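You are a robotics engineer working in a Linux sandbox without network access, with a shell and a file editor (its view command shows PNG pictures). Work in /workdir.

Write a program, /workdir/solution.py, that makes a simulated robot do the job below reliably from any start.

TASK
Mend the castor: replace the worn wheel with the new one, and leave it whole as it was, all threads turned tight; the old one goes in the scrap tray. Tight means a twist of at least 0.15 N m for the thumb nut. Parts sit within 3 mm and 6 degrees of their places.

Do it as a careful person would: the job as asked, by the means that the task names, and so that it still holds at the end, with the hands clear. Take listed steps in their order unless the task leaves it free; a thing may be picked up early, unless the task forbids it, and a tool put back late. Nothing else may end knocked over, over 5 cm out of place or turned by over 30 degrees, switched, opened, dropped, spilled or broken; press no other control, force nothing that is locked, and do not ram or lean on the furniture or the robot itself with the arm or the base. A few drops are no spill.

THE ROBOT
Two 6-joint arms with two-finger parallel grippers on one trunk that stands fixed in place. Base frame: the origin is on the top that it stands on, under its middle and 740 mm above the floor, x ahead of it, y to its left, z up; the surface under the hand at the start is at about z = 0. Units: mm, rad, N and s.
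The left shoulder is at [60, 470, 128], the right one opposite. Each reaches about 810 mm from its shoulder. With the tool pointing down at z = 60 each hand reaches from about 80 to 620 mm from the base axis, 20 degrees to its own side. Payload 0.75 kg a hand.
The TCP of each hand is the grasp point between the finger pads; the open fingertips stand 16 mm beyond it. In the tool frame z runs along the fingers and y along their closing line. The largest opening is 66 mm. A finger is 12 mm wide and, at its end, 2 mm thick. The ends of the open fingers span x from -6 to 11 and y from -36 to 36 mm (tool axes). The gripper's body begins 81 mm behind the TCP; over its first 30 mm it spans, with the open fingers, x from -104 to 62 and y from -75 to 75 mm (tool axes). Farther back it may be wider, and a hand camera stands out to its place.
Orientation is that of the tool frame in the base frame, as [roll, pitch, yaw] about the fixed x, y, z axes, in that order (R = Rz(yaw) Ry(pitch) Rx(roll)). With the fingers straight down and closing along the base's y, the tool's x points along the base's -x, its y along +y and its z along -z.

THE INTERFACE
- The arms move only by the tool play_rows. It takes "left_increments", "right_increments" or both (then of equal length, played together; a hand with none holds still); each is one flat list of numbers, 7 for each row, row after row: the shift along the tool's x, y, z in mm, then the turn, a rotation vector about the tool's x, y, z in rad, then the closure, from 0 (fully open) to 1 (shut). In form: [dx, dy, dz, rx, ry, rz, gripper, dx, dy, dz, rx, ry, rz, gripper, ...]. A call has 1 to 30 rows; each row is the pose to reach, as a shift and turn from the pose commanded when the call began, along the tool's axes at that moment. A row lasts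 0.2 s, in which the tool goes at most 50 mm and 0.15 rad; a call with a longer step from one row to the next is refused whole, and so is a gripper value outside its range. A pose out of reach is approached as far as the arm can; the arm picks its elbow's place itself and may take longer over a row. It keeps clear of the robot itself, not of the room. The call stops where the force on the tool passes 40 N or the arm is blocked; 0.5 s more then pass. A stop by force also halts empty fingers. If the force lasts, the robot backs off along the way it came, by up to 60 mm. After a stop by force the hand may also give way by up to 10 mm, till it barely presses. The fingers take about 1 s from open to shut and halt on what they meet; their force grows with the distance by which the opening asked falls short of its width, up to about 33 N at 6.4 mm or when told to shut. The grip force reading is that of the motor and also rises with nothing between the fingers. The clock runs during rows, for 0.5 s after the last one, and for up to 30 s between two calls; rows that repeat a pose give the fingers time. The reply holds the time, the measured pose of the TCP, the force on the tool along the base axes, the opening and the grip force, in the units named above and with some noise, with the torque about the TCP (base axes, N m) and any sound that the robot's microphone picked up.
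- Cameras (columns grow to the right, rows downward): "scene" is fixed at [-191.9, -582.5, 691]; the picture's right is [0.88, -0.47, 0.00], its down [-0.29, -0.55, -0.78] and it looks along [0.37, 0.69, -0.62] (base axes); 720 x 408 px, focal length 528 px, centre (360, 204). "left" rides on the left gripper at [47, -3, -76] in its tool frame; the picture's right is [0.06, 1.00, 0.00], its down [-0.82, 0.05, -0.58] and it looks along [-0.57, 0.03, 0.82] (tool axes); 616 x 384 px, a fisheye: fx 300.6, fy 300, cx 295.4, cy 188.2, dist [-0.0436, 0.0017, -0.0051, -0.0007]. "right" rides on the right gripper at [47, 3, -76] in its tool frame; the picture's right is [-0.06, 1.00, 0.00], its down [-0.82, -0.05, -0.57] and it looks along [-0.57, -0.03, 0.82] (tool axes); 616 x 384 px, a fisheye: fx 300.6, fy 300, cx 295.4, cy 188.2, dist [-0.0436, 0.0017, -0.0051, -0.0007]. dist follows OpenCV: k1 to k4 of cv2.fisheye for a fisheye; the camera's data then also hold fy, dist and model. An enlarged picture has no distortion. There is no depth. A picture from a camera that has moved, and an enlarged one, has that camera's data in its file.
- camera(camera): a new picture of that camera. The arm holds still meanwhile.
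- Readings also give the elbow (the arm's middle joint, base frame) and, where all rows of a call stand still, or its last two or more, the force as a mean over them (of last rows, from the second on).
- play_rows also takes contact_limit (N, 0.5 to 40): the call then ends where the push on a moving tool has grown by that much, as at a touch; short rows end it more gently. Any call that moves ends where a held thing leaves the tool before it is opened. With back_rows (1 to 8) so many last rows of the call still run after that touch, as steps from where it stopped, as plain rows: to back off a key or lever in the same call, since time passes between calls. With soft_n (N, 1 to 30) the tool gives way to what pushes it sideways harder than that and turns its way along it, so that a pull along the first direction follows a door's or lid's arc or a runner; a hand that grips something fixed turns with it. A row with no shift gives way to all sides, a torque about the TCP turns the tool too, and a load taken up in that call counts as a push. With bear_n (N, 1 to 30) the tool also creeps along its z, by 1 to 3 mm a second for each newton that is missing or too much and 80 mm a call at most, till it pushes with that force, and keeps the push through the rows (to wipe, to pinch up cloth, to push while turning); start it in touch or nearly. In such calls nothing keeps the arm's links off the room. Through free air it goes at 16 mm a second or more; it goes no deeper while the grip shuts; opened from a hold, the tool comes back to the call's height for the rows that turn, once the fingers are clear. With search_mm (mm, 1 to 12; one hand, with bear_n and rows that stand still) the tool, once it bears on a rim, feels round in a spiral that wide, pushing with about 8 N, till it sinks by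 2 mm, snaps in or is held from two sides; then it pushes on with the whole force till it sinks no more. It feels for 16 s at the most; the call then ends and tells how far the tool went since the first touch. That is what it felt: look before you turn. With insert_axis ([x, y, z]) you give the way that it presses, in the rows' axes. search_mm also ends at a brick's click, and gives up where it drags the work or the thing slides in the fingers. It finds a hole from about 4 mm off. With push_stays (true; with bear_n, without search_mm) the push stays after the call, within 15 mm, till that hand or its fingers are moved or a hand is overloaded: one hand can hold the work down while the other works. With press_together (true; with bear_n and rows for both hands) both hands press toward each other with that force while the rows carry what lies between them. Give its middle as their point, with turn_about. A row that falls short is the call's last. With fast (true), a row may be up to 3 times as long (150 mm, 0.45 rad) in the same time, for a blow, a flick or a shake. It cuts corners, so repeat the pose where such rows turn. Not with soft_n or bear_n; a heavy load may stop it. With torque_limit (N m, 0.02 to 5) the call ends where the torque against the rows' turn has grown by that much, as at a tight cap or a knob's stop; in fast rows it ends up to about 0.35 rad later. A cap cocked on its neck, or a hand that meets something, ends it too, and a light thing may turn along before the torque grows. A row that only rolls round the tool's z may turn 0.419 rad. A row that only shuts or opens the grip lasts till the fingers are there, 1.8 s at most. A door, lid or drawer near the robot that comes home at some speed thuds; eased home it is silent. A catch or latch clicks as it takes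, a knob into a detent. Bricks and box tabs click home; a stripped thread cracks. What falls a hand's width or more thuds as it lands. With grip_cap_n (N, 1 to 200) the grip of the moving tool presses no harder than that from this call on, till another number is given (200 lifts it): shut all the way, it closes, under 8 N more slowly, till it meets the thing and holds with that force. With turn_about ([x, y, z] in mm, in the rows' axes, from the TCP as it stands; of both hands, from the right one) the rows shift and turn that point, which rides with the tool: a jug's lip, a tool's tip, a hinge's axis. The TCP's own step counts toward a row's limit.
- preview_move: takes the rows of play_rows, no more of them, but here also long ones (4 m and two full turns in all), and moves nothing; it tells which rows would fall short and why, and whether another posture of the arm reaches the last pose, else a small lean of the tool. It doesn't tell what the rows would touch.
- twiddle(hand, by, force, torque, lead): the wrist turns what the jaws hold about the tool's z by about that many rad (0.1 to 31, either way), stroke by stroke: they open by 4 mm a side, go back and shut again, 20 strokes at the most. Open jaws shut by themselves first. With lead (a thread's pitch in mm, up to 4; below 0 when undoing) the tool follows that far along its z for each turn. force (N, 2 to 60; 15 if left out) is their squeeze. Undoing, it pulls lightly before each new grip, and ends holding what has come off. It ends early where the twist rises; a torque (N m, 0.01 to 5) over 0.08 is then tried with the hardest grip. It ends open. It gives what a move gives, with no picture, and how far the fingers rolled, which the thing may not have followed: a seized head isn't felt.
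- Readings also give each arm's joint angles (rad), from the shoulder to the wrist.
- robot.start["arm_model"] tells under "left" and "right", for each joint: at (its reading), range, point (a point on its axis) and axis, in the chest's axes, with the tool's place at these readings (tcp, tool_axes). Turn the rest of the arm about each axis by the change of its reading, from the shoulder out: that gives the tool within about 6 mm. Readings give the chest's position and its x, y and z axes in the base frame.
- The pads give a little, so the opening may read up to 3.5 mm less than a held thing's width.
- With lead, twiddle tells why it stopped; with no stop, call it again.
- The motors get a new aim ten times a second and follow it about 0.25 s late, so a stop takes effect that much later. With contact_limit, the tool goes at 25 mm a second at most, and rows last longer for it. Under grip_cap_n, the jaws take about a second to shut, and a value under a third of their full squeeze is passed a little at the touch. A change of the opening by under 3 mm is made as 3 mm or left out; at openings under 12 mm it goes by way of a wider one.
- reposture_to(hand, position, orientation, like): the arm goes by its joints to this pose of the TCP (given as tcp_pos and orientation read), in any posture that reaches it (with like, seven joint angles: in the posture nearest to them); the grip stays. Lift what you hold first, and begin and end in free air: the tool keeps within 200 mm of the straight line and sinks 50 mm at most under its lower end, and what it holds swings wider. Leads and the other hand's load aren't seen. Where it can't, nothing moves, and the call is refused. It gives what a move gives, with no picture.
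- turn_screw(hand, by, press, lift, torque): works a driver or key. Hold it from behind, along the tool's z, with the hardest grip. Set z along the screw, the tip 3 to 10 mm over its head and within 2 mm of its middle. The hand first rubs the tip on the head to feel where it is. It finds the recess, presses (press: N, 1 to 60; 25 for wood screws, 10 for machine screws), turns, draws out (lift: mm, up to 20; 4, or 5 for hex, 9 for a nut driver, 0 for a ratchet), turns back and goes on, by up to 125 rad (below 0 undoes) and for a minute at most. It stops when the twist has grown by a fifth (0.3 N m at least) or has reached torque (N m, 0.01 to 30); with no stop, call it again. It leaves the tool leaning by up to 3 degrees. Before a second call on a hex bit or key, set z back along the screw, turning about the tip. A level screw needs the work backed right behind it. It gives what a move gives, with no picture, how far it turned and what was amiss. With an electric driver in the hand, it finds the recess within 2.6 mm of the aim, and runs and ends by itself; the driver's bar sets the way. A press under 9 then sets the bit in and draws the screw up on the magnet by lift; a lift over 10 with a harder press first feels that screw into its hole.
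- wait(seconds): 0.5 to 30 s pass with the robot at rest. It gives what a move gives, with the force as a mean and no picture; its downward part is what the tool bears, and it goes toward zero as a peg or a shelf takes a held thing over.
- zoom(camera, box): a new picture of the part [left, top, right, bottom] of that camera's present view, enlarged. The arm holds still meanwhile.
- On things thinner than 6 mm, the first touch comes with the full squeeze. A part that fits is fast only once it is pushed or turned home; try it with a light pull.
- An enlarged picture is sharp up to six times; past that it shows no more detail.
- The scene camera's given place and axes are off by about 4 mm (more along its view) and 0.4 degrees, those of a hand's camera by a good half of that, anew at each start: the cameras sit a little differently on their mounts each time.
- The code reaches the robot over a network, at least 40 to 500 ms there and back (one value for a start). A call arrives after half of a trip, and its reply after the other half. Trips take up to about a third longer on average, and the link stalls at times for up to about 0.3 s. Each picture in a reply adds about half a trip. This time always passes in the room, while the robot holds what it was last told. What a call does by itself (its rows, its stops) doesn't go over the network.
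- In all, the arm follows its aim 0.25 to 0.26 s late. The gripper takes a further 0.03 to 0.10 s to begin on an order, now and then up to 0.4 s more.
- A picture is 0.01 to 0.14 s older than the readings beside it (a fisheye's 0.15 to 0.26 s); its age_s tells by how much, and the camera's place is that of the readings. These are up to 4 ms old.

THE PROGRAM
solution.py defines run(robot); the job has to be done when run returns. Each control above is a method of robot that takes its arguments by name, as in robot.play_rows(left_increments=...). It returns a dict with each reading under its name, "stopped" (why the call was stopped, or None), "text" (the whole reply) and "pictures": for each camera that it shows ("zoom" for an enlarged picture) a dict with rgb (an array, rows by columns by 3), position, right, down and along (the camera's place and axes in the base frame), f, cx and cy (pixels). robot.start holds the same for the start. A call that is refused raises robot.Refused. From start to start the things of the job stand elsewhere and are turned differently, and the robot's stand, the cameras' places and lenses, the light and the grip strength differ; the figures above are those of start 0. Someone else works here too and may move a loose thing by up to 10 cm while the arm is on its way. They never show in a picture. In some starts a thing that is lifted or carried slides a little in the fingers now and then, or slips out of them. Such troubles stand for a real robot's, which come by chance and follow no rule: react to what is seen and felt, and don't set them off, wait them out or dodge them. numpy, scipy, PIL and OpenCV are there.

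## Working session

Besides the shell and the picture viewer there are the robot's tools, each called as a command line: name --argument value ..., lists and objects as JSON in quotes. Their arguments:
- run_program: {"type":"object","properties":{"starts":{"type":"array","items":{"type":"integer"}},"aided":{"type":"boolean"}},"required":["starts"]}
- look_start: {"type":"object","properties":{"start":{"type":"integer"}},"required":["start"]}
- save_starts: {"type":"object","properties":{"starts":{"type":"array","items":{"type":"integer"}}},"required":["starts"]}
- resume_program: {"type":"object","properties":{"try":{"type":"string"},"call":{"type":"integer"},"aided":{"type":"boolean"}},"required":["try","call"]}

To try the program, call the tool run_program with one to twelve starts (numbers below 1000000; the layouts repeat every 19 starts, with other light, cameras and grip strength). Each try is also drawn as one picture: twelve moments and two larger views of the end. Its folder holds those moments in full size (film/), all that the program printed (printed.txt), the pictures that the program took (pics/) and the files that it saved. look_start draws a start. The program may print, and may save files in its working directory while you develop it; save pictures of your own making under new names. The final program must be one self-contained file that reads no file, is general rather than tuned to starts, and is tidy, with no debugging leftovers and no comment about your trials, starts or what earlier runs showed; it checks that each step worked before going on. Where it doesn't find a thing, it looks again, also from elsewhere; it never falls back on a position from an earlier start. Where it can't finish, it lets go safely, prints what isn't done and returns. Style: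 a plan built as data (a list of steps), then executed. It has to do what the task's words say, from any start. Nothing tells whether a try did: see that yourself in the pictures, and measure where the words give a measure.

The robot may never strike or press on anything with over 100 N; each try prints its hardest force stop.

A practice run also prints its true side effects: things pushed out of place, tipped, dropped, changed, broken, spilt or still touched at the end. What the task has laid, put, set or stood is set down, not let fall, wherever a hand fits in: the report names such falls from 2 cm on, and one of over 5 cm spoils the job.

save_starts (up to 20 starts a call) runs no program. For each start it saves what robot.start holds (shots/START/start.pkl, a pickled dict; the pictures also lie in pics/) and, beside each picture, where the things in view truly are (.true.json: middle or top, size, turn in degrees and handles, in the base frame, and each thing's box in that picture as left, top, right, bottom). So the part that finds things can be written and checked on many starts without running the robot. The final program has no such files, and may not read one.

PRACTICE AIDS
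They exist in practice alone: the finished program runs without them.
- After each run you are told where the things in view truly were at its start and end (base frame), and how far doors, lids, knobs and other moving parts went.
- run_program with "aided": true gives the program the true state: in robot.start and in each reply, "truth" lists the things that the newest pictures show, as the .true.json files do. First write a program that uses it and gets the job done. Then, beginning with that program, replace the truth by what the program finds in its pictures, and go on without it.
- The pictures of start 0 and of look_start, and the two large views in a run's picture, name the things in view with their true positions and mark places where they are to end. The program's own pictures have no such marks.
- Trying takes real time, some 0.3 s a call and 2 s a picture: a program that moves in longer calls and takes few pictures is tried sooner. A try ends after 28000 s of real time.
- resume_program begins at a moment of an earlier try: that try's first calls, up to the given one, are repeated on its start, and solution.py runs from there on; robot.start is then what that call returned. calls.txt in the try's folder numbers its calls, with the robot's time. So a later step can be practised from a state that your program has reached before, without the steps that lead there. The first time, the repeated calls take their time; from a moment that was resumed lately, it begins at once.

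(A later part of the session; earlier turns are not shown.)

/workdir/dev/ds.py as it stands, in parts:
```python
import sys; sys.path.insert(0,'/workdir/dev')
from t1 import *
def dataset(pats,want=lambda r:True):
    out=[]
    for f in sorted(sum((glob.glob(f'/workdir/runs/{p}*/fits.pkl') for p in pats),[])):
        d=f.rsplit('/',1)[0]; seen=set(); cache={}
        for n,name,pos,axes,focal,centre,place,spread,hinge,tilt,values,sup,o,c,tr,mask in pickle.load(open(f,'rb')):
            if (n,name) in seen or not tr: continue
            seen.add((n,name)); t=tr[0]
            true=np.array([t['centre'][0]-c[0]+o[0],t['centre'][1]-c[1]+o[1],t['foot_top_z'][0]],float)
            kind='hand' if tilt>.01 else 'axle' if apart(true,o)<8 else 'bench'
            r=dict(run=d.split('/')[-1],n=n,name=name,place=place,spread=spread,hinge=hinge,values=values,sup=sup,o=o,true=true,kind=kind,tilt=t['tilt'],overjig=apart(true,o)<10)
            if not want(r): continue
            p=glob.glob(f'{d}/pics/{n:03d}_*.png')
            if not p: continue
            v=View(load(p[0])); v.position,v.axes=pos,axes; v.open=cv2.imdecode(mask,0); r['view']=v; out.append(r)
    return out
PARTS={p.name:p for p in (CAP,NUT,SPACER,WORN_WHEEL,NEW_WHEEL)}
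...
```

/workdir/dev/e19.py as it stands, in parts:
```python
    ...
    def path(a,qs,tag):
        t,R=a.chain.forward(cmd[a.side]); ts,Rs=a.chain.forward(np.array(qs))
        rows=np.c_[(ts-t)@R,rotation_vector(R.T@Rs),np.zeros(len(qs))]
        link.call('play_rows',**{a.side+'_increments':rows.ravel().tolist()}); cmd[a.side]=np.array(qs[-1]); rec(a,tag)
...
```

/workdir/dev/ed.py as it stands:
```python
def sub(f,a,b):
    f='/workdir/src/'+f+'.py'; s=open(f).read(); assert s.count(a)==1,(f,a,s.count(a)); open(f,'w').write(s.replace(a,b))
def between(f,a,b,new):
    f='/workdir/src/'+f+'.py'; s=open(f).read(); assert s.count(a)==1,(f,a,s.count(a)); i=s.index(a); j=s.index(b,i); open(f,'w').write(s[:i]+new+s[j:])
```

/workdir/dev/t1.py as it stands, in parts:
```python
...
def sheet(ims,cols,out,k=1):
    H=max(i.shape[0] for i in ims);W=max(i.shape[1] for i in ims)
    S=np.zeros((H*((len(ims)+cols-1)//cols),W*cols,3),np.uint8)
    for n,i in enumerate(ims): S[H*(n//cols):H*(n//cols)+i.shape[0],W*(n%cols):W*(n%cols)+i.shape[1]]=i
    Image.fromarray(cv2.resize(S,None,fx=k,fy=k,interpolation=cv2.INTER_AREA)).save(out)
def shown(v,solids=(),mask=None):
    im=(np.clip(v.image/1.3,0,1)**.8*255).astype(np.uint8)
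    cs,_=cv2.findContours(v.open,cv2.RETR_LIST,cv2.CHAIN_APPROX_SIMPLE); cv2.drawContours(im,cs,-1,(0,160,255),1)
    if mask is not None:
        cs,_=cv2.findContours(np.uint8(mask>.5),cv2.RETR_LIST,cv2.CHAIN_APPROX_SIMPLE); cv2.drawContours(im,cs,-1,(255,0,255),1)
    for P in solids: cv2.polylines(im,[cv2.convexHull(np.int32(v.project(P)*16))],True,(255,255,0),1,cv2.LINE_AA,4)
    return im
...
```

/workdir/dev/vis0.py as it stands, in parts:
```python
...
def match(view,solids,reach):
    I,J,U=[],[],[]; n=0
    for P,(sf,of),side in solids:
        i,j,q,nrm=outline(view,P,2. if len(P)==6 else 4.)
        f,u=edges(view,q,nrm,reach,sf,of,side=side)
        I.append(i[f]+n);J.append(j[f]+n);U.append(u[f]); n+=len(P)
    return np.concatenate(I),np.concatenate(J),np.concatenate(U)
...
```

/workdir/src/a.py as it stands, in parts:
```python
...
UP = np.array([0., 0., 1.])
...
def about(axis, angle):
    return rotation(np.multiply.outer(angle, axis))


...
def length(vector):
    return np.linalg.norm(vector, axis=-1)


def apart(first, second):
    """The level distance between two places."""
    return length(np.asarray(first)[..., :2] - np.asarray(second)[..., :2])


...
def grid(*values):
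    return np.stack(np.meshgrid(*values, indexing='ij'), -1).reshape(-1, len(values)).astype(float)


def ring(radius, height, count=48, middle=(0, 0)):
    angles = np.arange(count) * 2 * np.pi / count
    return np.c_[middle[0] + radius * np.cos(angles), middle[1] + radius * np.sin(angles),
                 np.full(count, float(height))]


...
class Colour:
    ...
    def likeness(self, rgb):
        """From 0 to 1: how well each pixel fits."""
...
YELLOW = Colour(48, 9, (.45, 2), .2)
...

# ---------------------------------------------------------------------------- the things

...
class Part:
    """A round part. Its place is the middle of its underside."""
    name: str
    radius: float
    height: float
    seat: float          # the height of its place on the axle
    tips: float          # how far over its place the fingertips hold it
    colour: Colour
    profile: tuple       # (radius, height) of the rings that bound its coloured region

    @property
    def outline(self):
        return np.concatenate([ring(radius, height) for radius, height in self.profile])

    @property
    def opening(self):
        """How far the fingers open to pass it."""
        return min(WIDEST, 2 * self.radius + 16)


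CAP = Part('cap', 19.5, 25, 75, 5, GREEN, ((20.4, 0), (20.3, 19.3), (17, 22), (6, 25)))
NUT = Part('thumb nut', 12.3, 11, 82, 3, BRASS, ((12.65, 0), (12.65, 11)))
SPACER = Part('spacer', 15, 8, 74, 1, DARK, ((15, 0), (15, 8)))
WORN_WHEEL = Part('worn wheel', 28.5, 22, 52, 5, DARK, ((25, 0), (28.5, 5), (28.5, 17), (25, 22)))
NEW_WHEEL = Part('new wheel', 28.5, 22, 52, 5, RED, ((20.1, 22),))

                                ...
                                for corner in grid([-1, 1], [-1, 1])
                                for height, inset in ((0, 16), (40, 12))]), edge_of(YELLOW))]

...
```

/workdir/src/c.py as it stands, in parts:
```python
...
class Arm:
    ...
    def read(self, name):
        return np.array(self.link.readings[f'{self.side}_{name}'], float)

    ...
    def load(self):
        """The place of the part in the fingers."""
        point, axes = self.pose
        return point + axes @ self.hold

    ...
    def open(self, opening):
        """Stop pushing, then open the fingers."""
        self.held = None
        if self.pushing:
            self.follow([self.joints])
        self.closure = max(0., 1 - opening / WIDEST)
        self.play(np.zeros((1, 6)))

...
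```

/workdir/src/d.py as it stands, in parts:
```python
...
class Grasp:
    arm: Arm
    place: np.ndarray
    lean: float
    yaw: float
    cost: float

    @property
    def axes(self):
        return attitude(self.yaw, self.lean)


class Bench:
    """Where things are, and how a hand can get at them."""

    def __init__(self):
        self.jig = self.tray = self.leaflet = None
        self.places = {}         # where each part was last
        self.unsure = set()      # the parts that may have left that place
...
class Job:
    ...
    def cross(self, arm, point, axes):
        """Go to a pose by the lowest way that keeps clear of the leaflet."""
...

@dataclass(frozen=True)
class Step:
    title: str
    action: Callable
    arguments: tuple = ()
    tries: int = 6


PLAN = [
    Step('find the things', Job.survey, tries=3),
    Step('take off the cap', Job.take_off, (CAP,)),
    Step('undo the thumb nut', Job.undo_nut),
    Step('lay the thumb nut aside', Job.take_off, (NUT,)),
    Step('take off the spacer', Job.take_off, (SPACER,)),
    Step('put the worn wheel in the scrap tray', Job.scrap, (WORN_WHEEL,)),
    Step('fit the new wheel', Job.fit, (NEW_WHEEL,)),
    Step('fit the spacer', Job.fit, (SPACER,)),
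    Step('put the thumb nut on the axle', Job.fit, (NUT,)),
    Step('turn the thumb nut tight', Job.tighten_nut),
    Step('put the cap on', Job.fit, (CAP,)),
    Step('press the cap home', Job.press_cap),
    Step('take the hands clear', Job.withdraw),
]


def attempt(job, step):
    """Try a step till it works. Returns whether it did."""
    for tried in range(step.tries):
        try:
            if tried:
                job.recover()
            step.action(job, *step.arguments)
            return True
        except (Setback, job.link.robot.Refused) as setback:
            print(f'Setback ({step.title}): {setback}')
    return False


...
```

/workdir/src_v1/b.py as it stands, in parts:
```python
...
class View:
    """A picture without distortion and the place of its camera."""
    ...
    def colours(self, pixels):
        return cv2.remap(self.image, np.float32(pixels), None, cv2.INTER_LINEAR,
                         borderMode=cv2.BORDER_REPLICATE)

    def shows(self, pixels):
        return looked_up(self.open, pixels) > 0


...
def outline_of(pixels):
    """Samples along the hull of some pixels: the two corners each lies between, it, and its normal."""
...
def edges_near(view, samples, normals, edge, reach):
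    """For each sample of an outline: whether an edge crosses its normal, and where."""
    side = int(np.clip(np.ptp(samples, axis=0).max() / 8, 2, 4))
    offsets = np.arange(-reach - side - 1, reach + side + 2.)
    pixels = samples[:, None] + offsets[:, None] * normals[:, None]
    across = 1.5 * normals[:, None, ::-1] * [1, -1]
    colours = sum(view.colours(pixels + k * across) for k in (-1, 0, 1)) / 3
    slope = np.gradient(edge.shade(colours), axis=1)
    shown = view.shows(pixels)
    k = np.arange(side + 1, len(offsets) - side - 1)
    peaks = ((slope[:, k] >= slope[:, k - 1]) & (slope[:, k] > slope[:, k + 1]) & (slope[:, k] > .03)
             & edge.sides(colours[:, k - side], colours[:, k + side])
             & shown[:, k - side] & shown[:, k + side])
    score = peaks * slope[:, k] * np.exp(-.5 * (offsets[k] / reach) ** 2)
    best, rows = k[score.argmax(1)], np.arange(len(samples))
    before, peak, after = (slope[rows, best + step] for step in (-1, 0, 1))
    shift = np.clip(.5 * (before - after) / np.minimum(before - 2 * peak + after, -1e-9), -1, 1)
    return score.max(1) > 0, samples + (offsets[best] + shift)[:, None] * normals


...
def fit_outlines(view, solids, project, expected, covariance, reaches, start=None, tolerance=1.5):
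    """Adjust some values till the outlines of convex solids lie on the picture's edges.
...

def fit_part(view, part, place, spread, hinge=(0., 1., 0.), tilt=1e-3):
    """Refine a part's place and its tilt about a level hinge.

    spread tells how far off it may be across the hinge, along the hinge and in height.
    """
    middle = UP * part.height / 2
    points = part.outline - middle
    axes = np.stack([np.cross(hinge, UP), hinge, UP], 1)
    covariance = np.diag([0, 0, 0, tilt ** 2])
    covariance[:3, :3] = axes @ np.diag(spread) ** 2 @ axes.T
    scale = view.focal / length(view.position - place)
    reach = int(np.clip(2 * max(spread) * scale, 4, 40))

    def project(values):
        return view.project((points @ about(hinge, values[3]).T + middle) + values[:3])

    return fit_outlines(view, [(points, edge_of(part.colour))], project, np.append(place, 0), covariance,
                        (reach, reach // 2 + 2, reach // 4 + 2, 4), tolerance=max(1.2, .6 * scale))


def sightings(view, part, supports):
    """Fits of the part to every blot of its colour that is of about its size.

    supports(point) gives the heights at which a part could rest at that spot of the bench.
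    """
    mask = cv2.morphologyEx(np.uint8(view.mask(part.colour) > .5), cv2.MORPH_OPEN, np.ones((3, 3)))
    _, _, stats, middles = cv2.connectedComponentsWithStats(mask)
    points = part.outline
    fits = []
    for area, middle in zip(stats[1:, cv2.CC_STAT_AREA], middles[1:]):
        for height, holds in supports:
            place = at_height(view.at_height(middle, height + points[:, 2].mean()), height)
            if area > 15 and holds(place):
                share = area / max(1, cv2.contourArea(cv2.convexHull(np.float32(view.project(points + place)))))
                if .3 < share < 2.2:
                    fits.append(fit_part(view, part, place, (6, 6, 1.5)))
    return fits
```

View /workdir/v/s.png

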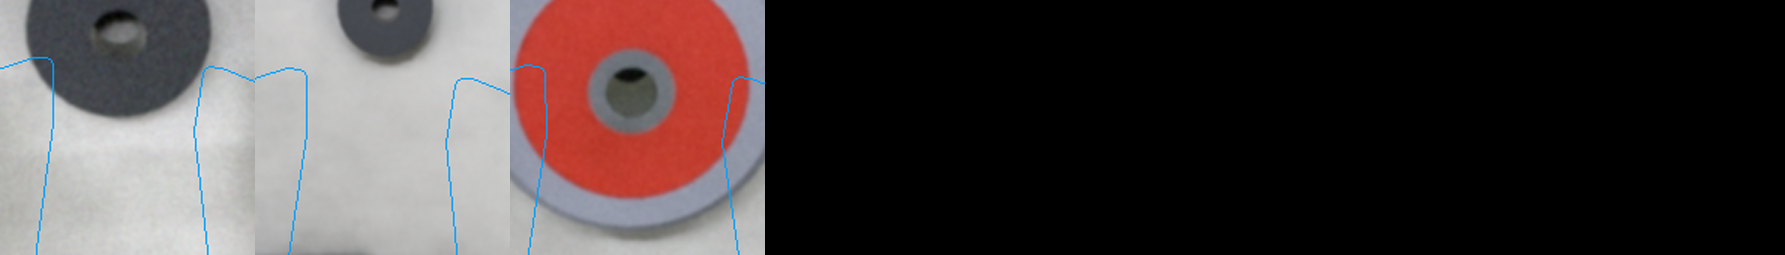

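```bash
cd /workdir; ls runs/026_start1/pics | grep png | head -14 | tr '\n' ' '; ls runs/026_start1/pics | grep -c png; grep -E '^[0-9]+ (zoom|camera)' runs/026_start1/log.txt | cut -d' ' -f1,2 | head -12 | tr '\n' ' '; grep -cE '^[0-9]+ (zoom|camera)' runs/026_start1/log.txt; ls runs/026_start1/pics | grep png | tail -3; du -sh runs; df -h /workdir | tail -1
```

```text
000_left.png 000_right.png 000_scene.png 004_scene.png 005_scene.png 006_scene.png 007_scene.png 009_zoom.png 012_zoom.png 018_zoom.png 020_zoom.png 027_zoom.png 029_zoom.png 037_zoom.png 50
3 camera 4 camera 5 camera 6 camera 8 zoom 10 zoom 14 zoom 16 zoom 21 zoom 23 zoom 29 zoom 35 zoom 47
438_zoom.png
440_zoom.png
449_zoom.png
758M	runs
/dev/vda        252G  2.2G   79G   3% /
```

```bash
cd /workdir; python3 - <<'E'
s=open('dev/ds.py').read()
s=s.replace("seen=set(); cache={}","seen=set(); files=dict(zip([int(l.split()[0]) for l in open(d+'/log.txt') if re.match(r'\\d+ (zoom|camera)',l)],sorted(glob.glob(d+'/pics/*.png'),key=lambda f:int(f.split('/')[-1].split('_')[0]))[3:]))")
s=s.replace("""p=glob.glob(f'{d}/pics/{n:03d}_*.png')
            if not p: continue""","p=[files[n]]").replace("import sys;","import sys,re;")
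open('dev/ds.py','w').write(s)
E
python3 dev/ds.py
```

```text
cap 20 mean [ 0.66  0.07 -1.06] sd [0.46 0.39 0.59] max [1.52 0.83 2.39]
thumb nut 24 mean [-0.32  0.03 -0.51] sd [0.62 0.28 0.67] max [1.77 0.56 1.56]
spacer 28 mean [-0.81 -0.11  1.43] sd [0.43 0.36 0.84] max [1.51 0.92 5.01]
new wheel 28 mean [-0.32 -0.01 -0.58] sd [0.42 0.37 0.69] max [1.04 0.59 2.17]
```

View /workdir/v/s.png

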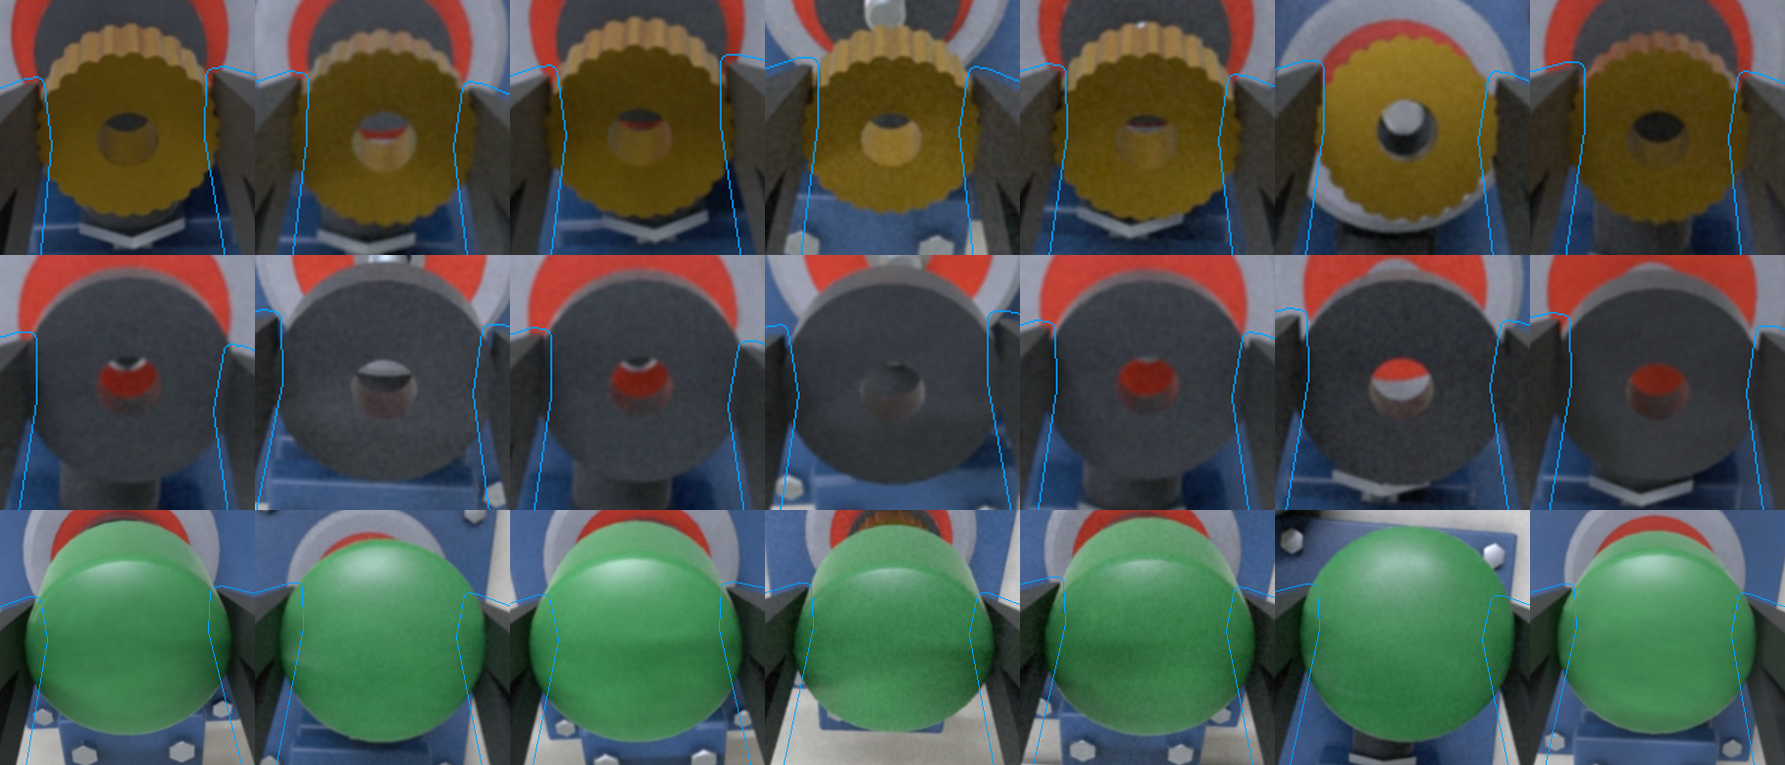

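```bash
cd /workdir; python3 - <<'E'
import sys; sys.path.insert(0,'dev')
from ed import *
between('a',"@dataclass(frozen=True)\nclass Edge:","# ---------------------------------------------------------------------------- the things",'''@dataclass(frozen=True)
class Edge:
    """How an outline shows. Both are functions of the colours inside and outside of it."""
    contrast: Callable
    sides: Callable


def rise(shade):
    return lambda inner, outer: shade(outer) - shade(inner)


def any_change(inner, outer):
    return 2 * length(outer - inner)


def edge_of(colour):
    return Edge(any_change, lambda inner, outer: colour.likeness(inner) > .3)


def hole_in(colour):
    return Edge(any_change, lambda inner, outer: colour.likeness(outer) > .3)


def blueness(rgb):
    return (rgb[..., 2] - rgb[..., 0]) / (rgb[..., 2] + rgb[..., 0] + .05)


PLATE_EDGE = Edge(rise(lambda rgb: rgb[..., 0]), lambda inner, outer:
                  (blueness(inner) > .06) & (blueness(outer) < .08) & (outer[..., 0] > .5))
BOLT_EDGE = Edge(rise(lambda rgb: -rgb[..., 0]), lambda inner, outer:
                 (blueness(outer) > .15) & (blueness(inner) < .12) & (inner[..., 0] > .35))
FINGER_EDGE = Edge(rise(lambda rgb: rgb.mean(-1)), lambda inner, outer:
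                   (inner.mean(-1) < .55) & (outer.mean(-1) > inner.mean(-1) + .25))
TRAY_EDGE = Edge(rise(lambda rgb: -YELLOW.likeness(rgb)), lambda inner, outer:
                 (YELLOW.likeness(inner) > .5) & (YELLOW.likeness(outer) < .5))

''')
sub('a',"edge_of(YELLOW))]","TRAY_EDGE)]")
sub('b',"    slope = np.gradient(edge.shade(colours), axis=1)\n","    slope = np.pad(edge.contrast(colours[:, :-2], colours[:, 2:]) / 2, ((0, 0), (1, 1)))\n")
sub('a','''    profile: tuple       # (radius, height) of the rings that bound its coloured region
''','''    profile: tuple       # (radius, height) of the rings that bound its coloured region
    bore: float = 0.     # the radius of the hole in that region
''')
sub('a','''    @property
    def opening(self):''','''    @property
    def solids(self):
        """Its outlines in a picture: all round, about its top face and about the hole in that."""
        solids = [(self.outline, edge_of(self.colour))]
        if self.bore:
            solids += [(ring(*self.profile[-1]), edge_of(self.colour))] * (len(self.profile) > 1)
            solids += [(ring(self.bore, self.height, 24), hole_in(self.colour))]
        return solids

    @property
    def opening(self):''')
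sub('a',"BRASS, ((12.65, 0), (12.65, 11)))","BRASS, ((12.4, 0), (12.4, 11)), 4.3)")
sub('a',"DARK, ((15, 0), (15, 8)))","DARK, ((15, 0), (15, 8)), 4.3)")
sub('a',"RED, ((20.1, 22),))","RED, ((20.1, 22),), 7.3)")
between('b',"def fit_part(","def sightings(",'''def best_shift(view, solids, shifts, costs):
    """The shift of some solids that lays their outlines on edges best, for what it costs."""
    totals, count = 0, 0
    for points, edge in solids:
        first, second, samples, normals = (column[::2] for column in outline_of(view.project(points)))
        ends = view.project(points[first])
        pixels = view.project((points[first] + points[second]) / 2 + shifts[:, None])
        pixels += samples - (ends + view.project(points[second])) / 2
        inner, outer = view.colours(pixels - 2 * normals), view.colours(pixels + 2 * normals)
        strengths = np.minimum(edge.contrast(inner, outer) / .3, 1) * edge.sides(inner, outer)
        totals, count = totals + np.where(view.shows(pixels), strengths, .3).sum(1), count + len(samples)
    return shifts[np.argmax(totals / count - costs)]


def fit_part(view, part, place, spread, hinge=(0., 1., 0.), tilt=1e-3):
    """Refine a part's place and its tilt about a level hinge.

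    spread tells how far off it may be across the hinge, along the hinge and in height.
    """
    middle = UP * part.height / 2
    points = np.concatenate([points for points, _ in part.solids]) - middle
    axes = np.stack([np.cross(hinge, UP), hinge, UP], 1)
    covariance = np.diag([0, 0, 0, tilt ** 2])
    covariance[:3, :3] = axes @ np.diag(spread) ** 2 @ axes.T
    scale = view.focal / length(view.position - place)
    steps = np.maximum(np.array([2, 2, 5]) / scale, np.array(spread) / 5)
    shifts = grid(*[np.arange(-n, n + 1) for n in np.round(2.4 * np.array(spread) / steps)]) * steps
    shift = best_shift(view, [(corners + place, edge) for corners, edge in part.solids], shifts @ axes.T,
                       .02 * length(shifts / spread) ** 2)

    def project(values):
        return view.project((points @ about(hinge, values[3]).T + middle) + values[:3])

    return fit_outlines(view, part.solids, project, np.append(place, 0), covariance, (5, 4, 3),
                        np.append(place + shift, 0), tolerance=max(1.2, .6 * scale))


''')
E
cat > dev/t5.py <<'E'
from ds import *
import os
if not os.path.exists('/tmp/ds.pkl') or 'new' in sys.argv:
    D=dataset(['022','025','026'],lambda r:r['tilt']<4 or r['tilt']>176)
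    for r in D: v=r['view']; v.image=np.float16(v.image); r['view']=v.__dict__
    pickle.dump(D,open('/tmp/ds.pkl','wb'))
D=pickle.load(open('/tmp/ds.pkl','rb'))
def view(r):
    v=View.__new__(View); v.__dict__.update(r['view']); v.image=np.float32(v.image)
    if r['kind']=='hand': v.open=np.zeros_like(v.open); v.open[2:-2,2:-2]=1
    return v
if __name__=='__main__':
  for name,part in PARTS.items():
    for kind in ('hand','axle','bench'):
        E=[]; S=[]; t=time.time()
        for r in D:
            if r['name']!=name or r['kind']!=kind or length(r['place']-r['true'])>9 or kind=='hand' and not r['overjig']: continue
            v=view(r)
            if length(v.position-r['true'])>400: continue
            f=fit_part(v,part,r['place'],(2.5,.8,3),r['hinge'],.04) if kind=='hand' else fit_part(v,part,r['place'],r['spread'])
            x=np.cross(r['hinge'],UP) if kind=='hand' else (v.position-r['true'])*[-1,-1,0]/apart(v.position,r['true']); e=f.values[:3]-r['true']; E.append([e@x,e@np.cross(UP,x),e[2],np.degrees(f.values[3])]); S.append(f.support)
        if E: E=np.array(E); print('%-10s %-5s %3d'%(name,kind,len(E)),'mean',E.mean(0),'sd',E.std(0),'max',abs(E).max(0),'sup',np.percentile(S,[0,10,50]),'%.2fs'%((time.time()-t)/len(E)))
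E
cd dev; python3 t5.py new
```

```text
cap        hand   20 mean [ 0.62  0.05 -0.81  0.15] sd [0.33 0.39 0.59 0.46] max [1.17 0.84 1.79 0.74] sup [0.84 0.93 0.98] 0.04s
cap        axle   46 mean [ 0.47  0.   -2.15  0.  ] sd [0.29 0.13 0.45 0.  ] max [1.13 0.4  2.88 0.  ] sup [0.85 0.96 1.  ] 0.03s
cap        bench  46 mean [ 0.92 -0.64 -1.38  0.  ] sd [1.71 1.18 0.85 0.  ] max [4.06 2.36 3.09 0.  ] sup [0.46 0.53 0.87] 0.01s
thumb nut  hand   26 mean [-0.94 -0.08  1.13 -0.07] sd [0.5  0.3  0.41 0.49] max [1.78 0.68 1.85 0.87] sup [0.88 0.93 0.98] 0.04s
thumb nut  axle   73 mean [-0.71  0.05  2.55 -0.  ] sd [0.45 0.29 1.27 0.  ] max [1.53 0.79 8.41 0.  ] sup [0.33 0.81 0.89] 0.05s
thumb nut  bench  41 mean [-0.67 -0.21  0.7   0.  ] sd [1.08 0.96 0.46 0.  ] max [3.63 3.21 1.99 0.  ] sup [0.66 0.78 0.9 ] 0.02s
spacer     hand   28 mean [-0.96 -0.16  1.19 -0.49] sd [0.43 0.36 0.34 0.59] max [1.6  1.   2.11 2.  ] sup [0.76 0.8  0.87] 0.05s
spacer     axle   13 mean [-0.85 -0.12  2.15 -0.  ] sd [0.51 0.36 0.17 0.  ] max [1.9  0.56 2.51 0.  ] sup [0.78 0.81 0.86] 0.05s
spacer     bench  43 mean [-1.47  0.01  1.04 -0.  ] sd [1.16 1.5  0.5  0.  ] max [4.05 3.86 2.33 0.  ] sup [0.67 0.76 0.84] 0.03s
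worn wheel bench  13 mean [-0.41  0.19  1.36  0.  ] sd [2.77 0.91 0.98 0.  ] max [4.71 1.64 2.59 0.  ] sup [0.48 0.53 0.86] 0.01s
new wheel  hand   28 mean [-0.4  -0.04 -0.21  0.29] sd [0.33 0.36 0.34 0.29] max [1.01 0.56 0.87 0.91] sup [1. 1. 1.] 0.04s
new wheel  axle   14 mean [-0.17 -0.02  0.2   0.  ] sd [0.28 0.32 0.2  0.  ] max [0.69 0.49 0.67 0.  ] sup [0.95 0.95 0.96] 0.03s
new wheel  bench  30 mean [-0.99  0.11 -0.13  0.  ] sd [1.25 1.92 0.73 0.  ] max [3.08 6.   1.65 0.  ] sup [1. 1. 1.] 0.02s
```

```bash
cd /workdir/dev; cat > t6.py <<'E'
from t5 import *
ims=[]
for r in D:
    part=PARTS[r['name']]
    if length(r['place']-r['true'])>9 or r['kind']=='hand' : continue
    v=view(r)
    if length(v.position-r['true'])>400: continue
    f=fit_part(v,part,r['place'],r['spread'])
    if f.support<.7 and sum(t==(r['run'],r['name']) for t,_ in ims)<2:
        c=np.int32(v.project(r['true']+UP*part.height/2)); im=shown(v); h=int(part.radius*1.7*v.focal/length(v.position-r['true']))
        for P,_ in part.solids:
            for p in outline_of(v.project(P+f.values[:3]))[2][::3]: im[int(np.clip(p[1]+.5,0,im.shape[0]-1)),int(np.clip(p[0]+.5,0,im.shape[1]-1))]=(255,0,255)
        im=cv2.resize(im[max(0,c[1]-h):c[1]+h,max(0,c[0]-h):c[0]+h],(255,255),interpolation=cv2.INTER_CUBIC); cv2.putText(im,'%s %d %.2f'%(r['run'],r['n'],f.support),(2,14),0,.5,(255,0,0)); ims.append(((r['run'],r['name']),im))
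print(len(ims)); sheet([i for _,i in ims[:21]],7,'../v/s.png')
E
python3 t6.py
```

```text
14
```

View /workdir/v/s.png

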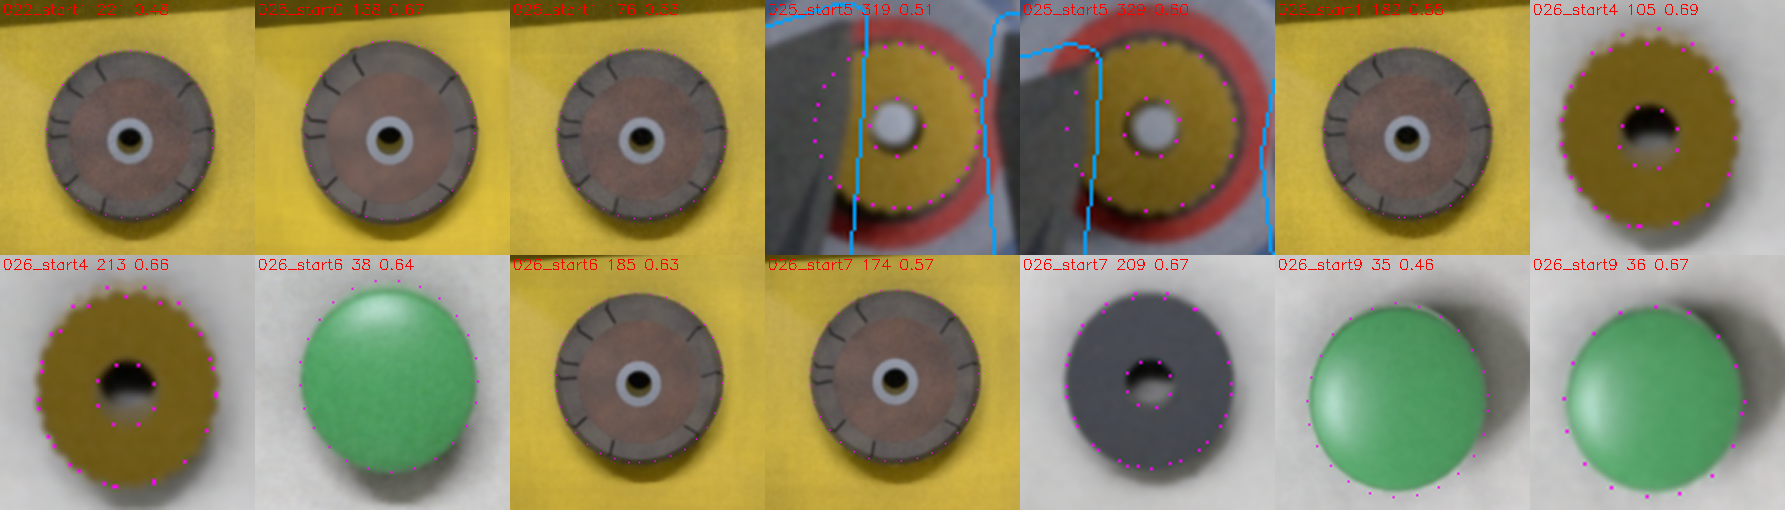

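```bash
cd /workdir/dev; cat > t7.py <<'E'
from t5 import *
from scipy.optimize import least_squares
from dataclasses import replace
def make(name,x):
    p=PARTS[name]
    if name=='cap': return replace(p,profile=((x[0],0),(x[1],x[2]),(x[3],x[4]),(x[5],x[6])))
    if name=='worn wheel': return replace(p,profile=((x[0],0),(x[1],x[2]),(x[1],22-x[2]),(x[0],22)))
    if name=='new wheel': return replace(p,profile=((x[0],22),),bore=x[1])
    return replace(p,profile=((x[0],0),(x[0],p.height)),bore=x[1])
X0={'cap':[20,20,19.3,17,22,6,25],'thumb nut':[12.55,4.3],'spacer':[15.2,4.3],'new wheel':[20.1,7.3],'worn wheel':[25,28.3,4]}
for name,x0 in X0.items():
    R=[r for r in D if r['name']==name and length(r['place']-r['true'])<6 and (r['kind']=='axle' or r['kind']=='hand' and (r['overjig'] or name=='worn wheel') or name=='worn wheel')][::2][:36]
    V=[view(r) for r in R]; x0=np.array(x0,float); n=len(x0); x=np.r_[x0,np.zeros(3*len(R))]
    part=make(name,x0)
    for i,(r,v) in enumerate(zip(R,V)): x[n+3*i:][:3]=fit_part(v,part,r['true'],(2,2,.7)).values[:3]-r['true']
    for it in range(3):
        part=make(name,x); M=[]
        for i,(r,v) in enumerate(zip(R,V)):
            m=[]
            for P,edge in part.solids:
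                a,b,s,nn=outline_of(v.project(P+r['true']+x[n+3*i:][:3])); ok,e=edges_near(v,s,nn,edge,4); m.append((a[ok][::2],b[ok][::2],e[ok][::2]))
            M.append(m)
        def res(x):
            S=make(name,x).solids; out=[(x[:n]-x0)*.5,x[n+2::3]*(8 if name!='worn wheel' else 2)]
            for i,(r,v) in enumerate(zip(R,V)):
                for (P,_),(a,b,e) in zip(S,M[i]):
                    px=v.project(P+r['true']+x[n+3*i:][:3]); sd=px[b]-px[a]; t=e-px[a]; out.append((sd[:,0]*t[:,1]-sd[:,1]*t[:,0])/np.maximum(length(sd),1e-6))
            return np.concatenate(out)
        o=least_squares(res,x,loss='soft_l1',max_nfev=8); x=o.x
    print(name,len(R),x[:n],'off',x[n:].reshape(-1,3).mean(0),'med',np.median(abs(o.fun)).round(2))
E
time python3 t7.py
```

```text
cap 33 [19.82 19.7  20.88 17.   22.    6.   25.  ] off [-0.17 -0.01 -0.01] med 0.23
thumb nut 36 [12.64  4.17] off [-0.37  0.06 -0.07] med 0.66
spacer 21 [15.25  4.47] off [-0.36 -0.03 -0.08] med 0.3
new wheel 21 [20.08  7.45] off [-0.34 -0.01 -0.12] med 0.13
worn wheel 13 [25.65 28.94  3.9 ] off [-0.57  0.11  0.05] med 0.17
real	0m15.181s
user	0m20.263s
sys	0m1.153s
```

```bash
cd /workdir && ls && cat mk.sh && wc -l src/* && cat src/a.py
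```

```text
__pycache__
dev
mk.sh
pics
runs
shots
solution.py
src
src_v1
start0
v
#!/bin/bash
# mk.sh [dev]
cd /workdir; cat src/a.py src/b.py src/c.py src/d.py > solution.py
if [ "$1" = dev ]; then cat dev/hook.py >> solution.py; fi
python3 -m py_compile solution.py
  304 src/a.py
  222 src/b.py
  333 src/c.py
  602 src/d.py
 1461 total
"""Mend a trolley castor: replace its worn wheel and put it together again.

The castor is clamped in a jig with its axle upright. On the axle sit, from below, the wheel,
a spacer, a thumb nut and a cap. PLAN, at the end of the file, lists the steps of the job.
Units are mm, rad and N, in the robot's base frame.
"""
from dataclasses import dataclass
from typing import Callable

import cv2
import numpy as np
from scipy.spatial.transform import Rotation

# ---------------------------------------------------------------------------- geometry

UP = np.array([0., 0., 1.])
FINGERS_DOWN = np.diag([-1., 1., -1.])


def rotation(vector):
    vector = np.asarray(vector, float)
    return Rotation.from_rotvec(vector.reshape(-1, 3)).as_matrix().reshape(vector.shape + (3,))


def rotation_vector(matrix):
    return Rotation.from_matrix(matrix).as_rotvec()


def about(axis, angle):
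    return rotation(np.multiply.outer(angle, axis))


def attitude(yaw, lean):
    """Tool axes with a level closing line. A positive lean brings the camera more overhead."""
    return about(UP, yaw) @ about([0., 1., 0.], lean) @ FINGERS_DOWN


def turned(matrix, vector):
    return (matrix @ np.asarray(vector, float)[..., None])[..., 0]


def angle_between(first, second, axis):
    """The turn about the axis that takes the first direction towards the second."""
    def dot(a, b):
        return np.sum(a * b, -1)
    return np.arctan2(dot(np.cross(first, second), axis),
                      dot(first, second) - dot(first, axis) * dot(second, axis))


def wrapped(angle):
    return (angle + np.pi) % (2 * np.pi) - np.pi


def length(vector):
    return np.linalg.norm(vector, axis=-1)


def apart(first, second):
    """The level distance between two places."""
    return length(np.asarray(first)[..., :2] - np.asarray(second)[..., :2])


def at_height(place, height):
    return np.array([place[0], place[1], height], float)


def grid(*values):
    return np.stack(np.meshgrid(*values, indexing='ij'), -1).reshape(-1, len(values)).astype(float)


def ring(radius, height, count=48, middle=(0, 0)):
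    angles = np.arange(count) * 2 * np.pi / count
    return np.c_[middle[0] + radius * np.cos(angles), middle[1] + radius * np.sin(angles),
                 np.full(count, float(height))]


def rim(xs, ys, height, count=5):
    """Points along the sides of a level rectangle."""
    return np.r_[grid(np.linspace(*xs, count), ys, [height]),
                 grid(xs, np.linspace(*ys, count)[1:-1], [height])]


def placed(points, stand):
    """Points of a thing in the base frame. A stand is its x, y and yaw on the bench."""
    stand = np.asarray(stand, float)
    return points @ about(UP, stand[..., 2]).swapaxes(-1, -2) + (stand * [1, 1, 0])[..., None, :]


def seen_from(points, stand):
    """Points of the base frame in the frame of a thing."""
    return (points - stand * [1, 1, 0]) @ about(UP, stand[2])


def signed_distance(gaps):
    """The distance to a solid, from how far a point is beyond its sides; negative inside."""
    return length(np.maximum(gaps, 0)) + np.minimum(gaps.max(-1), 0)


def box_distance(points, low, high):
    return signed_distance(np.maximum(low - points, points - high))


def post_distance(points, middle, radius, top):
    return signed_distance(np.stack([apart(points, middle) - radius, points[..., 2] - top], -1))


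# ---------------------------------------------------------------------------- colours

@dataclass(frozen=True)
class Colour:
    """A range of colours in a picture that is balanced to make the bench white."""
    hue: float
    hue_span: float
    saturation: tuple
    chroma: float = -1.
    brightest: float = 9.

    def likeness(self, rgb):
        """From 0 to 1: how well each pixel fits."""
        hsv = cv2.cvtColor(np.float32(rgb).reshape(1, -1, 3), cv2.COLOR_RGB2HSV)
        hue, saturation, value = np.moveaxis(hsv.reshape(rgb.shape), -1, 0)
        margins = [(self.hue_span - abs((hue - self.hue + 180) % 360 - 180)) / 10,
                   (saturation - self.saturation[0]) / .3, (self.saturation[1] - saturation) / .2,
                   (saturation * value - self.chroma) / (self.chroma if self.chroma > 0 else .1),
                   (self.brightest - value) / .3]
        return np.clip(np.min(margins, 0) + .5, 0, 1)


GREEN = Colour(134, 35, (.27, 2), .05)
RED = Colour(2, 22, (.36, 2), .26)
BRASS = Colour(40, 17, (.3, 2), .11)
YELLOW = Colour(48, 9, (.45, 2), .2)
BLUE = Colour(219, 20, (.38, 2), .06)
DARK = Colour(0, 200, (-1, .55), brightest=.53)


@dataclass(frozen=True)
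class Edge:
    """How an outline shows. Both are functions of the colours inside and outside of it."""
    contrast: Callable
    sides: Callable


def rise(shade):
    return lambda inner, outer: shade(outer) - shade(inner)


def any_change(inner, outer):
    return 2 * length(outer - inner)


def edge_of(colour):
    return Edge(any_change, lambda inner, outer: colour.likeness(inner) > .3)


def hole_in(colour):
    return Edge(any_change, lambda inner, outer: colour.likeness(outer) > .3)


def blueness(rgb):
    return (rgb[..., 2] - rgb[..., 0]) / (rgb[..., 2] + rgb[..., 0] + .05)


PLATE_EDGE = Edge(rise(lambda rgb: rgb[..., 0]), lambda inner, outer:
                  (blueness(inner) > .06) & (blueness(outer) < .08) & (outer[..., 0] > .5))
BOLT_EDGE = Edge(rise(lambda rgb: -rgb[..., 0]), lambda inner, outer:
                 (blueness(outer) > .15) & (blueness(inner) < .12) & (inner[..., 0] > .35))
FINGER_EDGE = Edge(rise(lambda rgb: rgb.mean(-1)), lambda inner, outer:
                   (inner.mean(-1) < .55) & (outer.mean(-1) > inner.mean(-1) + .25))
TRAY_EDGE = Edge(rise(lambda rgb: -YELLOW.likeness(rgb)), lambda inner, outer:
                 (YELLOW.likeness(inner) > .5) & (YELLOW.likeness(outer) < .5))

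# ---------------------------------------------------------------------------- the things


@dataclass(frozen=True)
class Part:
    """A round part. Its place is the middle of its underside."""
    name: str
    radius: float
    height: float
    seat: float          # the height of its place on the axle
    tips: float          # how far over its place the fingertips hold it
    colour: Colour
    profile: tuple       # (radius, height) of the rings that bound its coloured region
    bore: float = 0.     # the radius of the hole in that region

    @property
    def outline(self):
        return np.concatenate([ring(radius, height) for radius, height in self.profile])

    @property
    def solids(self):
        """Its outlines in a picture: all round, about its top face and about the hole in that."""
        solids = [(self.outline, edge_of(self.colour))]
        if self.bore:
            solids += [(ring(*self.profile[-1]), edge_of(self.colour))] * (len(self.profile) > 1)
            solids += [(ring(self.bore, self.height, 24), hole_in(self.colour))]
        return solids

    @property
    def opening(self):
        """How far the fingers open to pass it."""
        return min(WIDEST, 2 * self.radius + 16)


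CAP = Part('cap', 19.5, 25, 75, 5, GREEN, ((20.4, 0), (20.3, 19.3), (17, 22), (6, 25)))
NUT = Part('thumb nut', 12.3, 11, 82, 3, BRASS, ((12.4, 0), (12.4, 11)), 4.3)
SPACER = Part('spacer', 15, 8, 74, 1, DARK, ((15, 0), (15, 8)), 4.3)
WORN_WHEEL = Part('worn wheel', 28.5, 22, 52, 5, DARK, ((25, 0), (28.5, 5), (28.5, 17), (25, 22)))
NEW_WHEEL = Part('new wheel', 28.5, 22, 52, 5, RED, ((20.1, 22),), 7.3)

AXLE_TOP = 95.
THREAD_TOP = 90.     # the place of the nut where it leaves the thread
PITCH = 1.25

# The jig's frame has its origin under the axle and its x towards the clamp.
PLATE = np.array([[-44.8, -59.75, 0], [114.6, 59.75, 5.3]])
CLAMP = np.array([[66.4, -29.6, 48.7], [97.3, 29.6, 59.7]])
PILLAR = np.array([[62., -30., 0.], [98., 30., 65.]])
STEM = np.array([[25., -16., 0.], [66., 16., 57.]])
BOLTS = grid([-33.15, 102.9], [-48, 48])
JIG_SOLIDS = ([(grid(*PLATE.T), PLATE_EDGE), (grid(*CLAMP.T), PLATE_EDGE)]
              + [(ring(5.73, 10.15, 6, bolt), BOLT_EDGE) for bolt in BOLTS]
              + [(ring(5.8, 64.1, 6, bolt), BOLT_EDGE) for bolt in grid([81.9], [-20, 20])])

TRAY = np.array([[-65., -80., 0.], [65., 80., 40.]])
TRAY_FLOOR = 4.
TRAY_SOLIDS = [(np.concatenate([ring(12, height, 16, corner * (TRAY[1, :2] - inset))
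                                for corner in grid([-1, 1], [-1, 1])
                                for height, inset in ((0, 16), (40, 12))]), TRAY_EDGE)]

# The leaflet's frame has its origin at the middle of its front edge and its x to the back.
LEAFLET_SLOPE = np.radians(60)
LEAFLET = np.array([[0., -210., 0.], [195., 210., 265.]])


def on_leaflet(*blots):
    """Points in drawings on the leaflet, each given by its place on the sheet and its radius."""
    flat = np.concatenate([ring(radius, 0, 6, (up, across)) for across, up, radius in blots])
    return flat @ about([0., 1., 0.], LEAFLET_SLOPE)


# A pattern lists points of a thing, a colour, and a weight for showing that colour there.
JIG_PATTERN = [(rim((-38, 106), (-52, 52), 5, 6), BLUE, 1.),
               (grid([70, 81, 92], [-8, 0, 8], [60]), BLUE, .3),
               (rim((-56, 124), (-70, 70), 0, 6), BLUE, -1.),
               (ring(12, 65, 8), BLUE, -.4)]
TRAY_PATTERN = [(np.r_[rim((-52, 52), (-67, 67), 30, 6), grid([-25, 25], [-35, 0, 35], [20])], YELLOW, 1.),
                (rim((-80, 80), (-95, 95), 20, 6), YELLOW, -.7)]
LEAFLET_PATTERN = [(on_leaflet((116, 125, 7), (47, 103, 17), (165, 90, 9), (-126, 35, 11)), GREEN, .6),
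                   (on_leaflet((67, 224, 10)), RED, .15),
                   (on_leaflet((-186, 258, 6), (-150, 207, 8)), BRASS, .25)]

WORK_AREA = np.array([[-60., -450.], [520., 450.]])

# The robot's trunk and the feet of its arms, as posts: middle, radius and top.
ROBOT_POSTS = [((0, 0), 52, 115), ((-25, 0), 42, 400), ((60, 470), 100, 130), ((60, -470), 100, 130)]


def leaflet_distance(points, stand):
    own = seen_from(points, stand)
    before_sheet = own[..., 2] * np.cos(LEAFLET_SLOPE) - own[..., 0] * np.sin(LEAFLET_SLOPE)
    return np.maximum(box_distance(own, *LEAFLET), before_sheet)


def tray_distance(points, stand):
    """The distance to the tray's walls."""
    own = seen_from(points, stand)
    return np.maximum(box_distance(own, *TRAY), (TRAY[1, :2] - 8 - abs(own[..., :2])).min(-1))


WIDEST = 66.
PINCH = np.array([1., 0., 11.])     # where the fingers take a part, in the tool's frame


def fingertips(opening):
    """The end of each finger, in the tool's frame."""
    half = np.r_[grid([-2.2, 7.7], [0, 1.7], [16.5]), grid([-5.7, 11.7], [0, 11.4], [-4])]
    return [(half + [0, opening / 2, 0]) * [1, side, 1] for side in (-1, 1)]


def fingers(opening):
    """Each whole finger, in the tool's frame."""
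    root = np.r_[grid([-10, 16], [0, 24], [-28]), grid([-15, 21], [0, 38], [-52])] + [0, opening / 2, 0]
    return [np.r_[tip, root * [1, side, 1]] for tip, side in zip(fingertips(opening), (-1, 1))]


def hand_points(opening, point, axes):
    """Points all over the hand at some poses."""
    body = [grid(np.linspace(-104, 62, 6), np.linspace(-75, 75, 7), [-81]),
            grid([-115, -25, 65], [-75, 0, 75], [-140]), grid([30, 62], [-20, 20], [-64])]
    return point[..., None, :] + (np.concatenate(fingers(opening) + body) - PINCH) @ axes.swapaxes(-1, -2)


def tips_below(axes):
    """How far the fingers reach below the pinch point."""
    return -((np.concatenate(fingertips(0)) - PINCH) @ axes.swapaxes(-1, -2))[..., 2].min(-1)


def pinch_for(part, place, axes):
    """The pinch point that holds a part at a place."""
    return place + np.multiply.outer(part.tips + tips_below(axes), UP)
```

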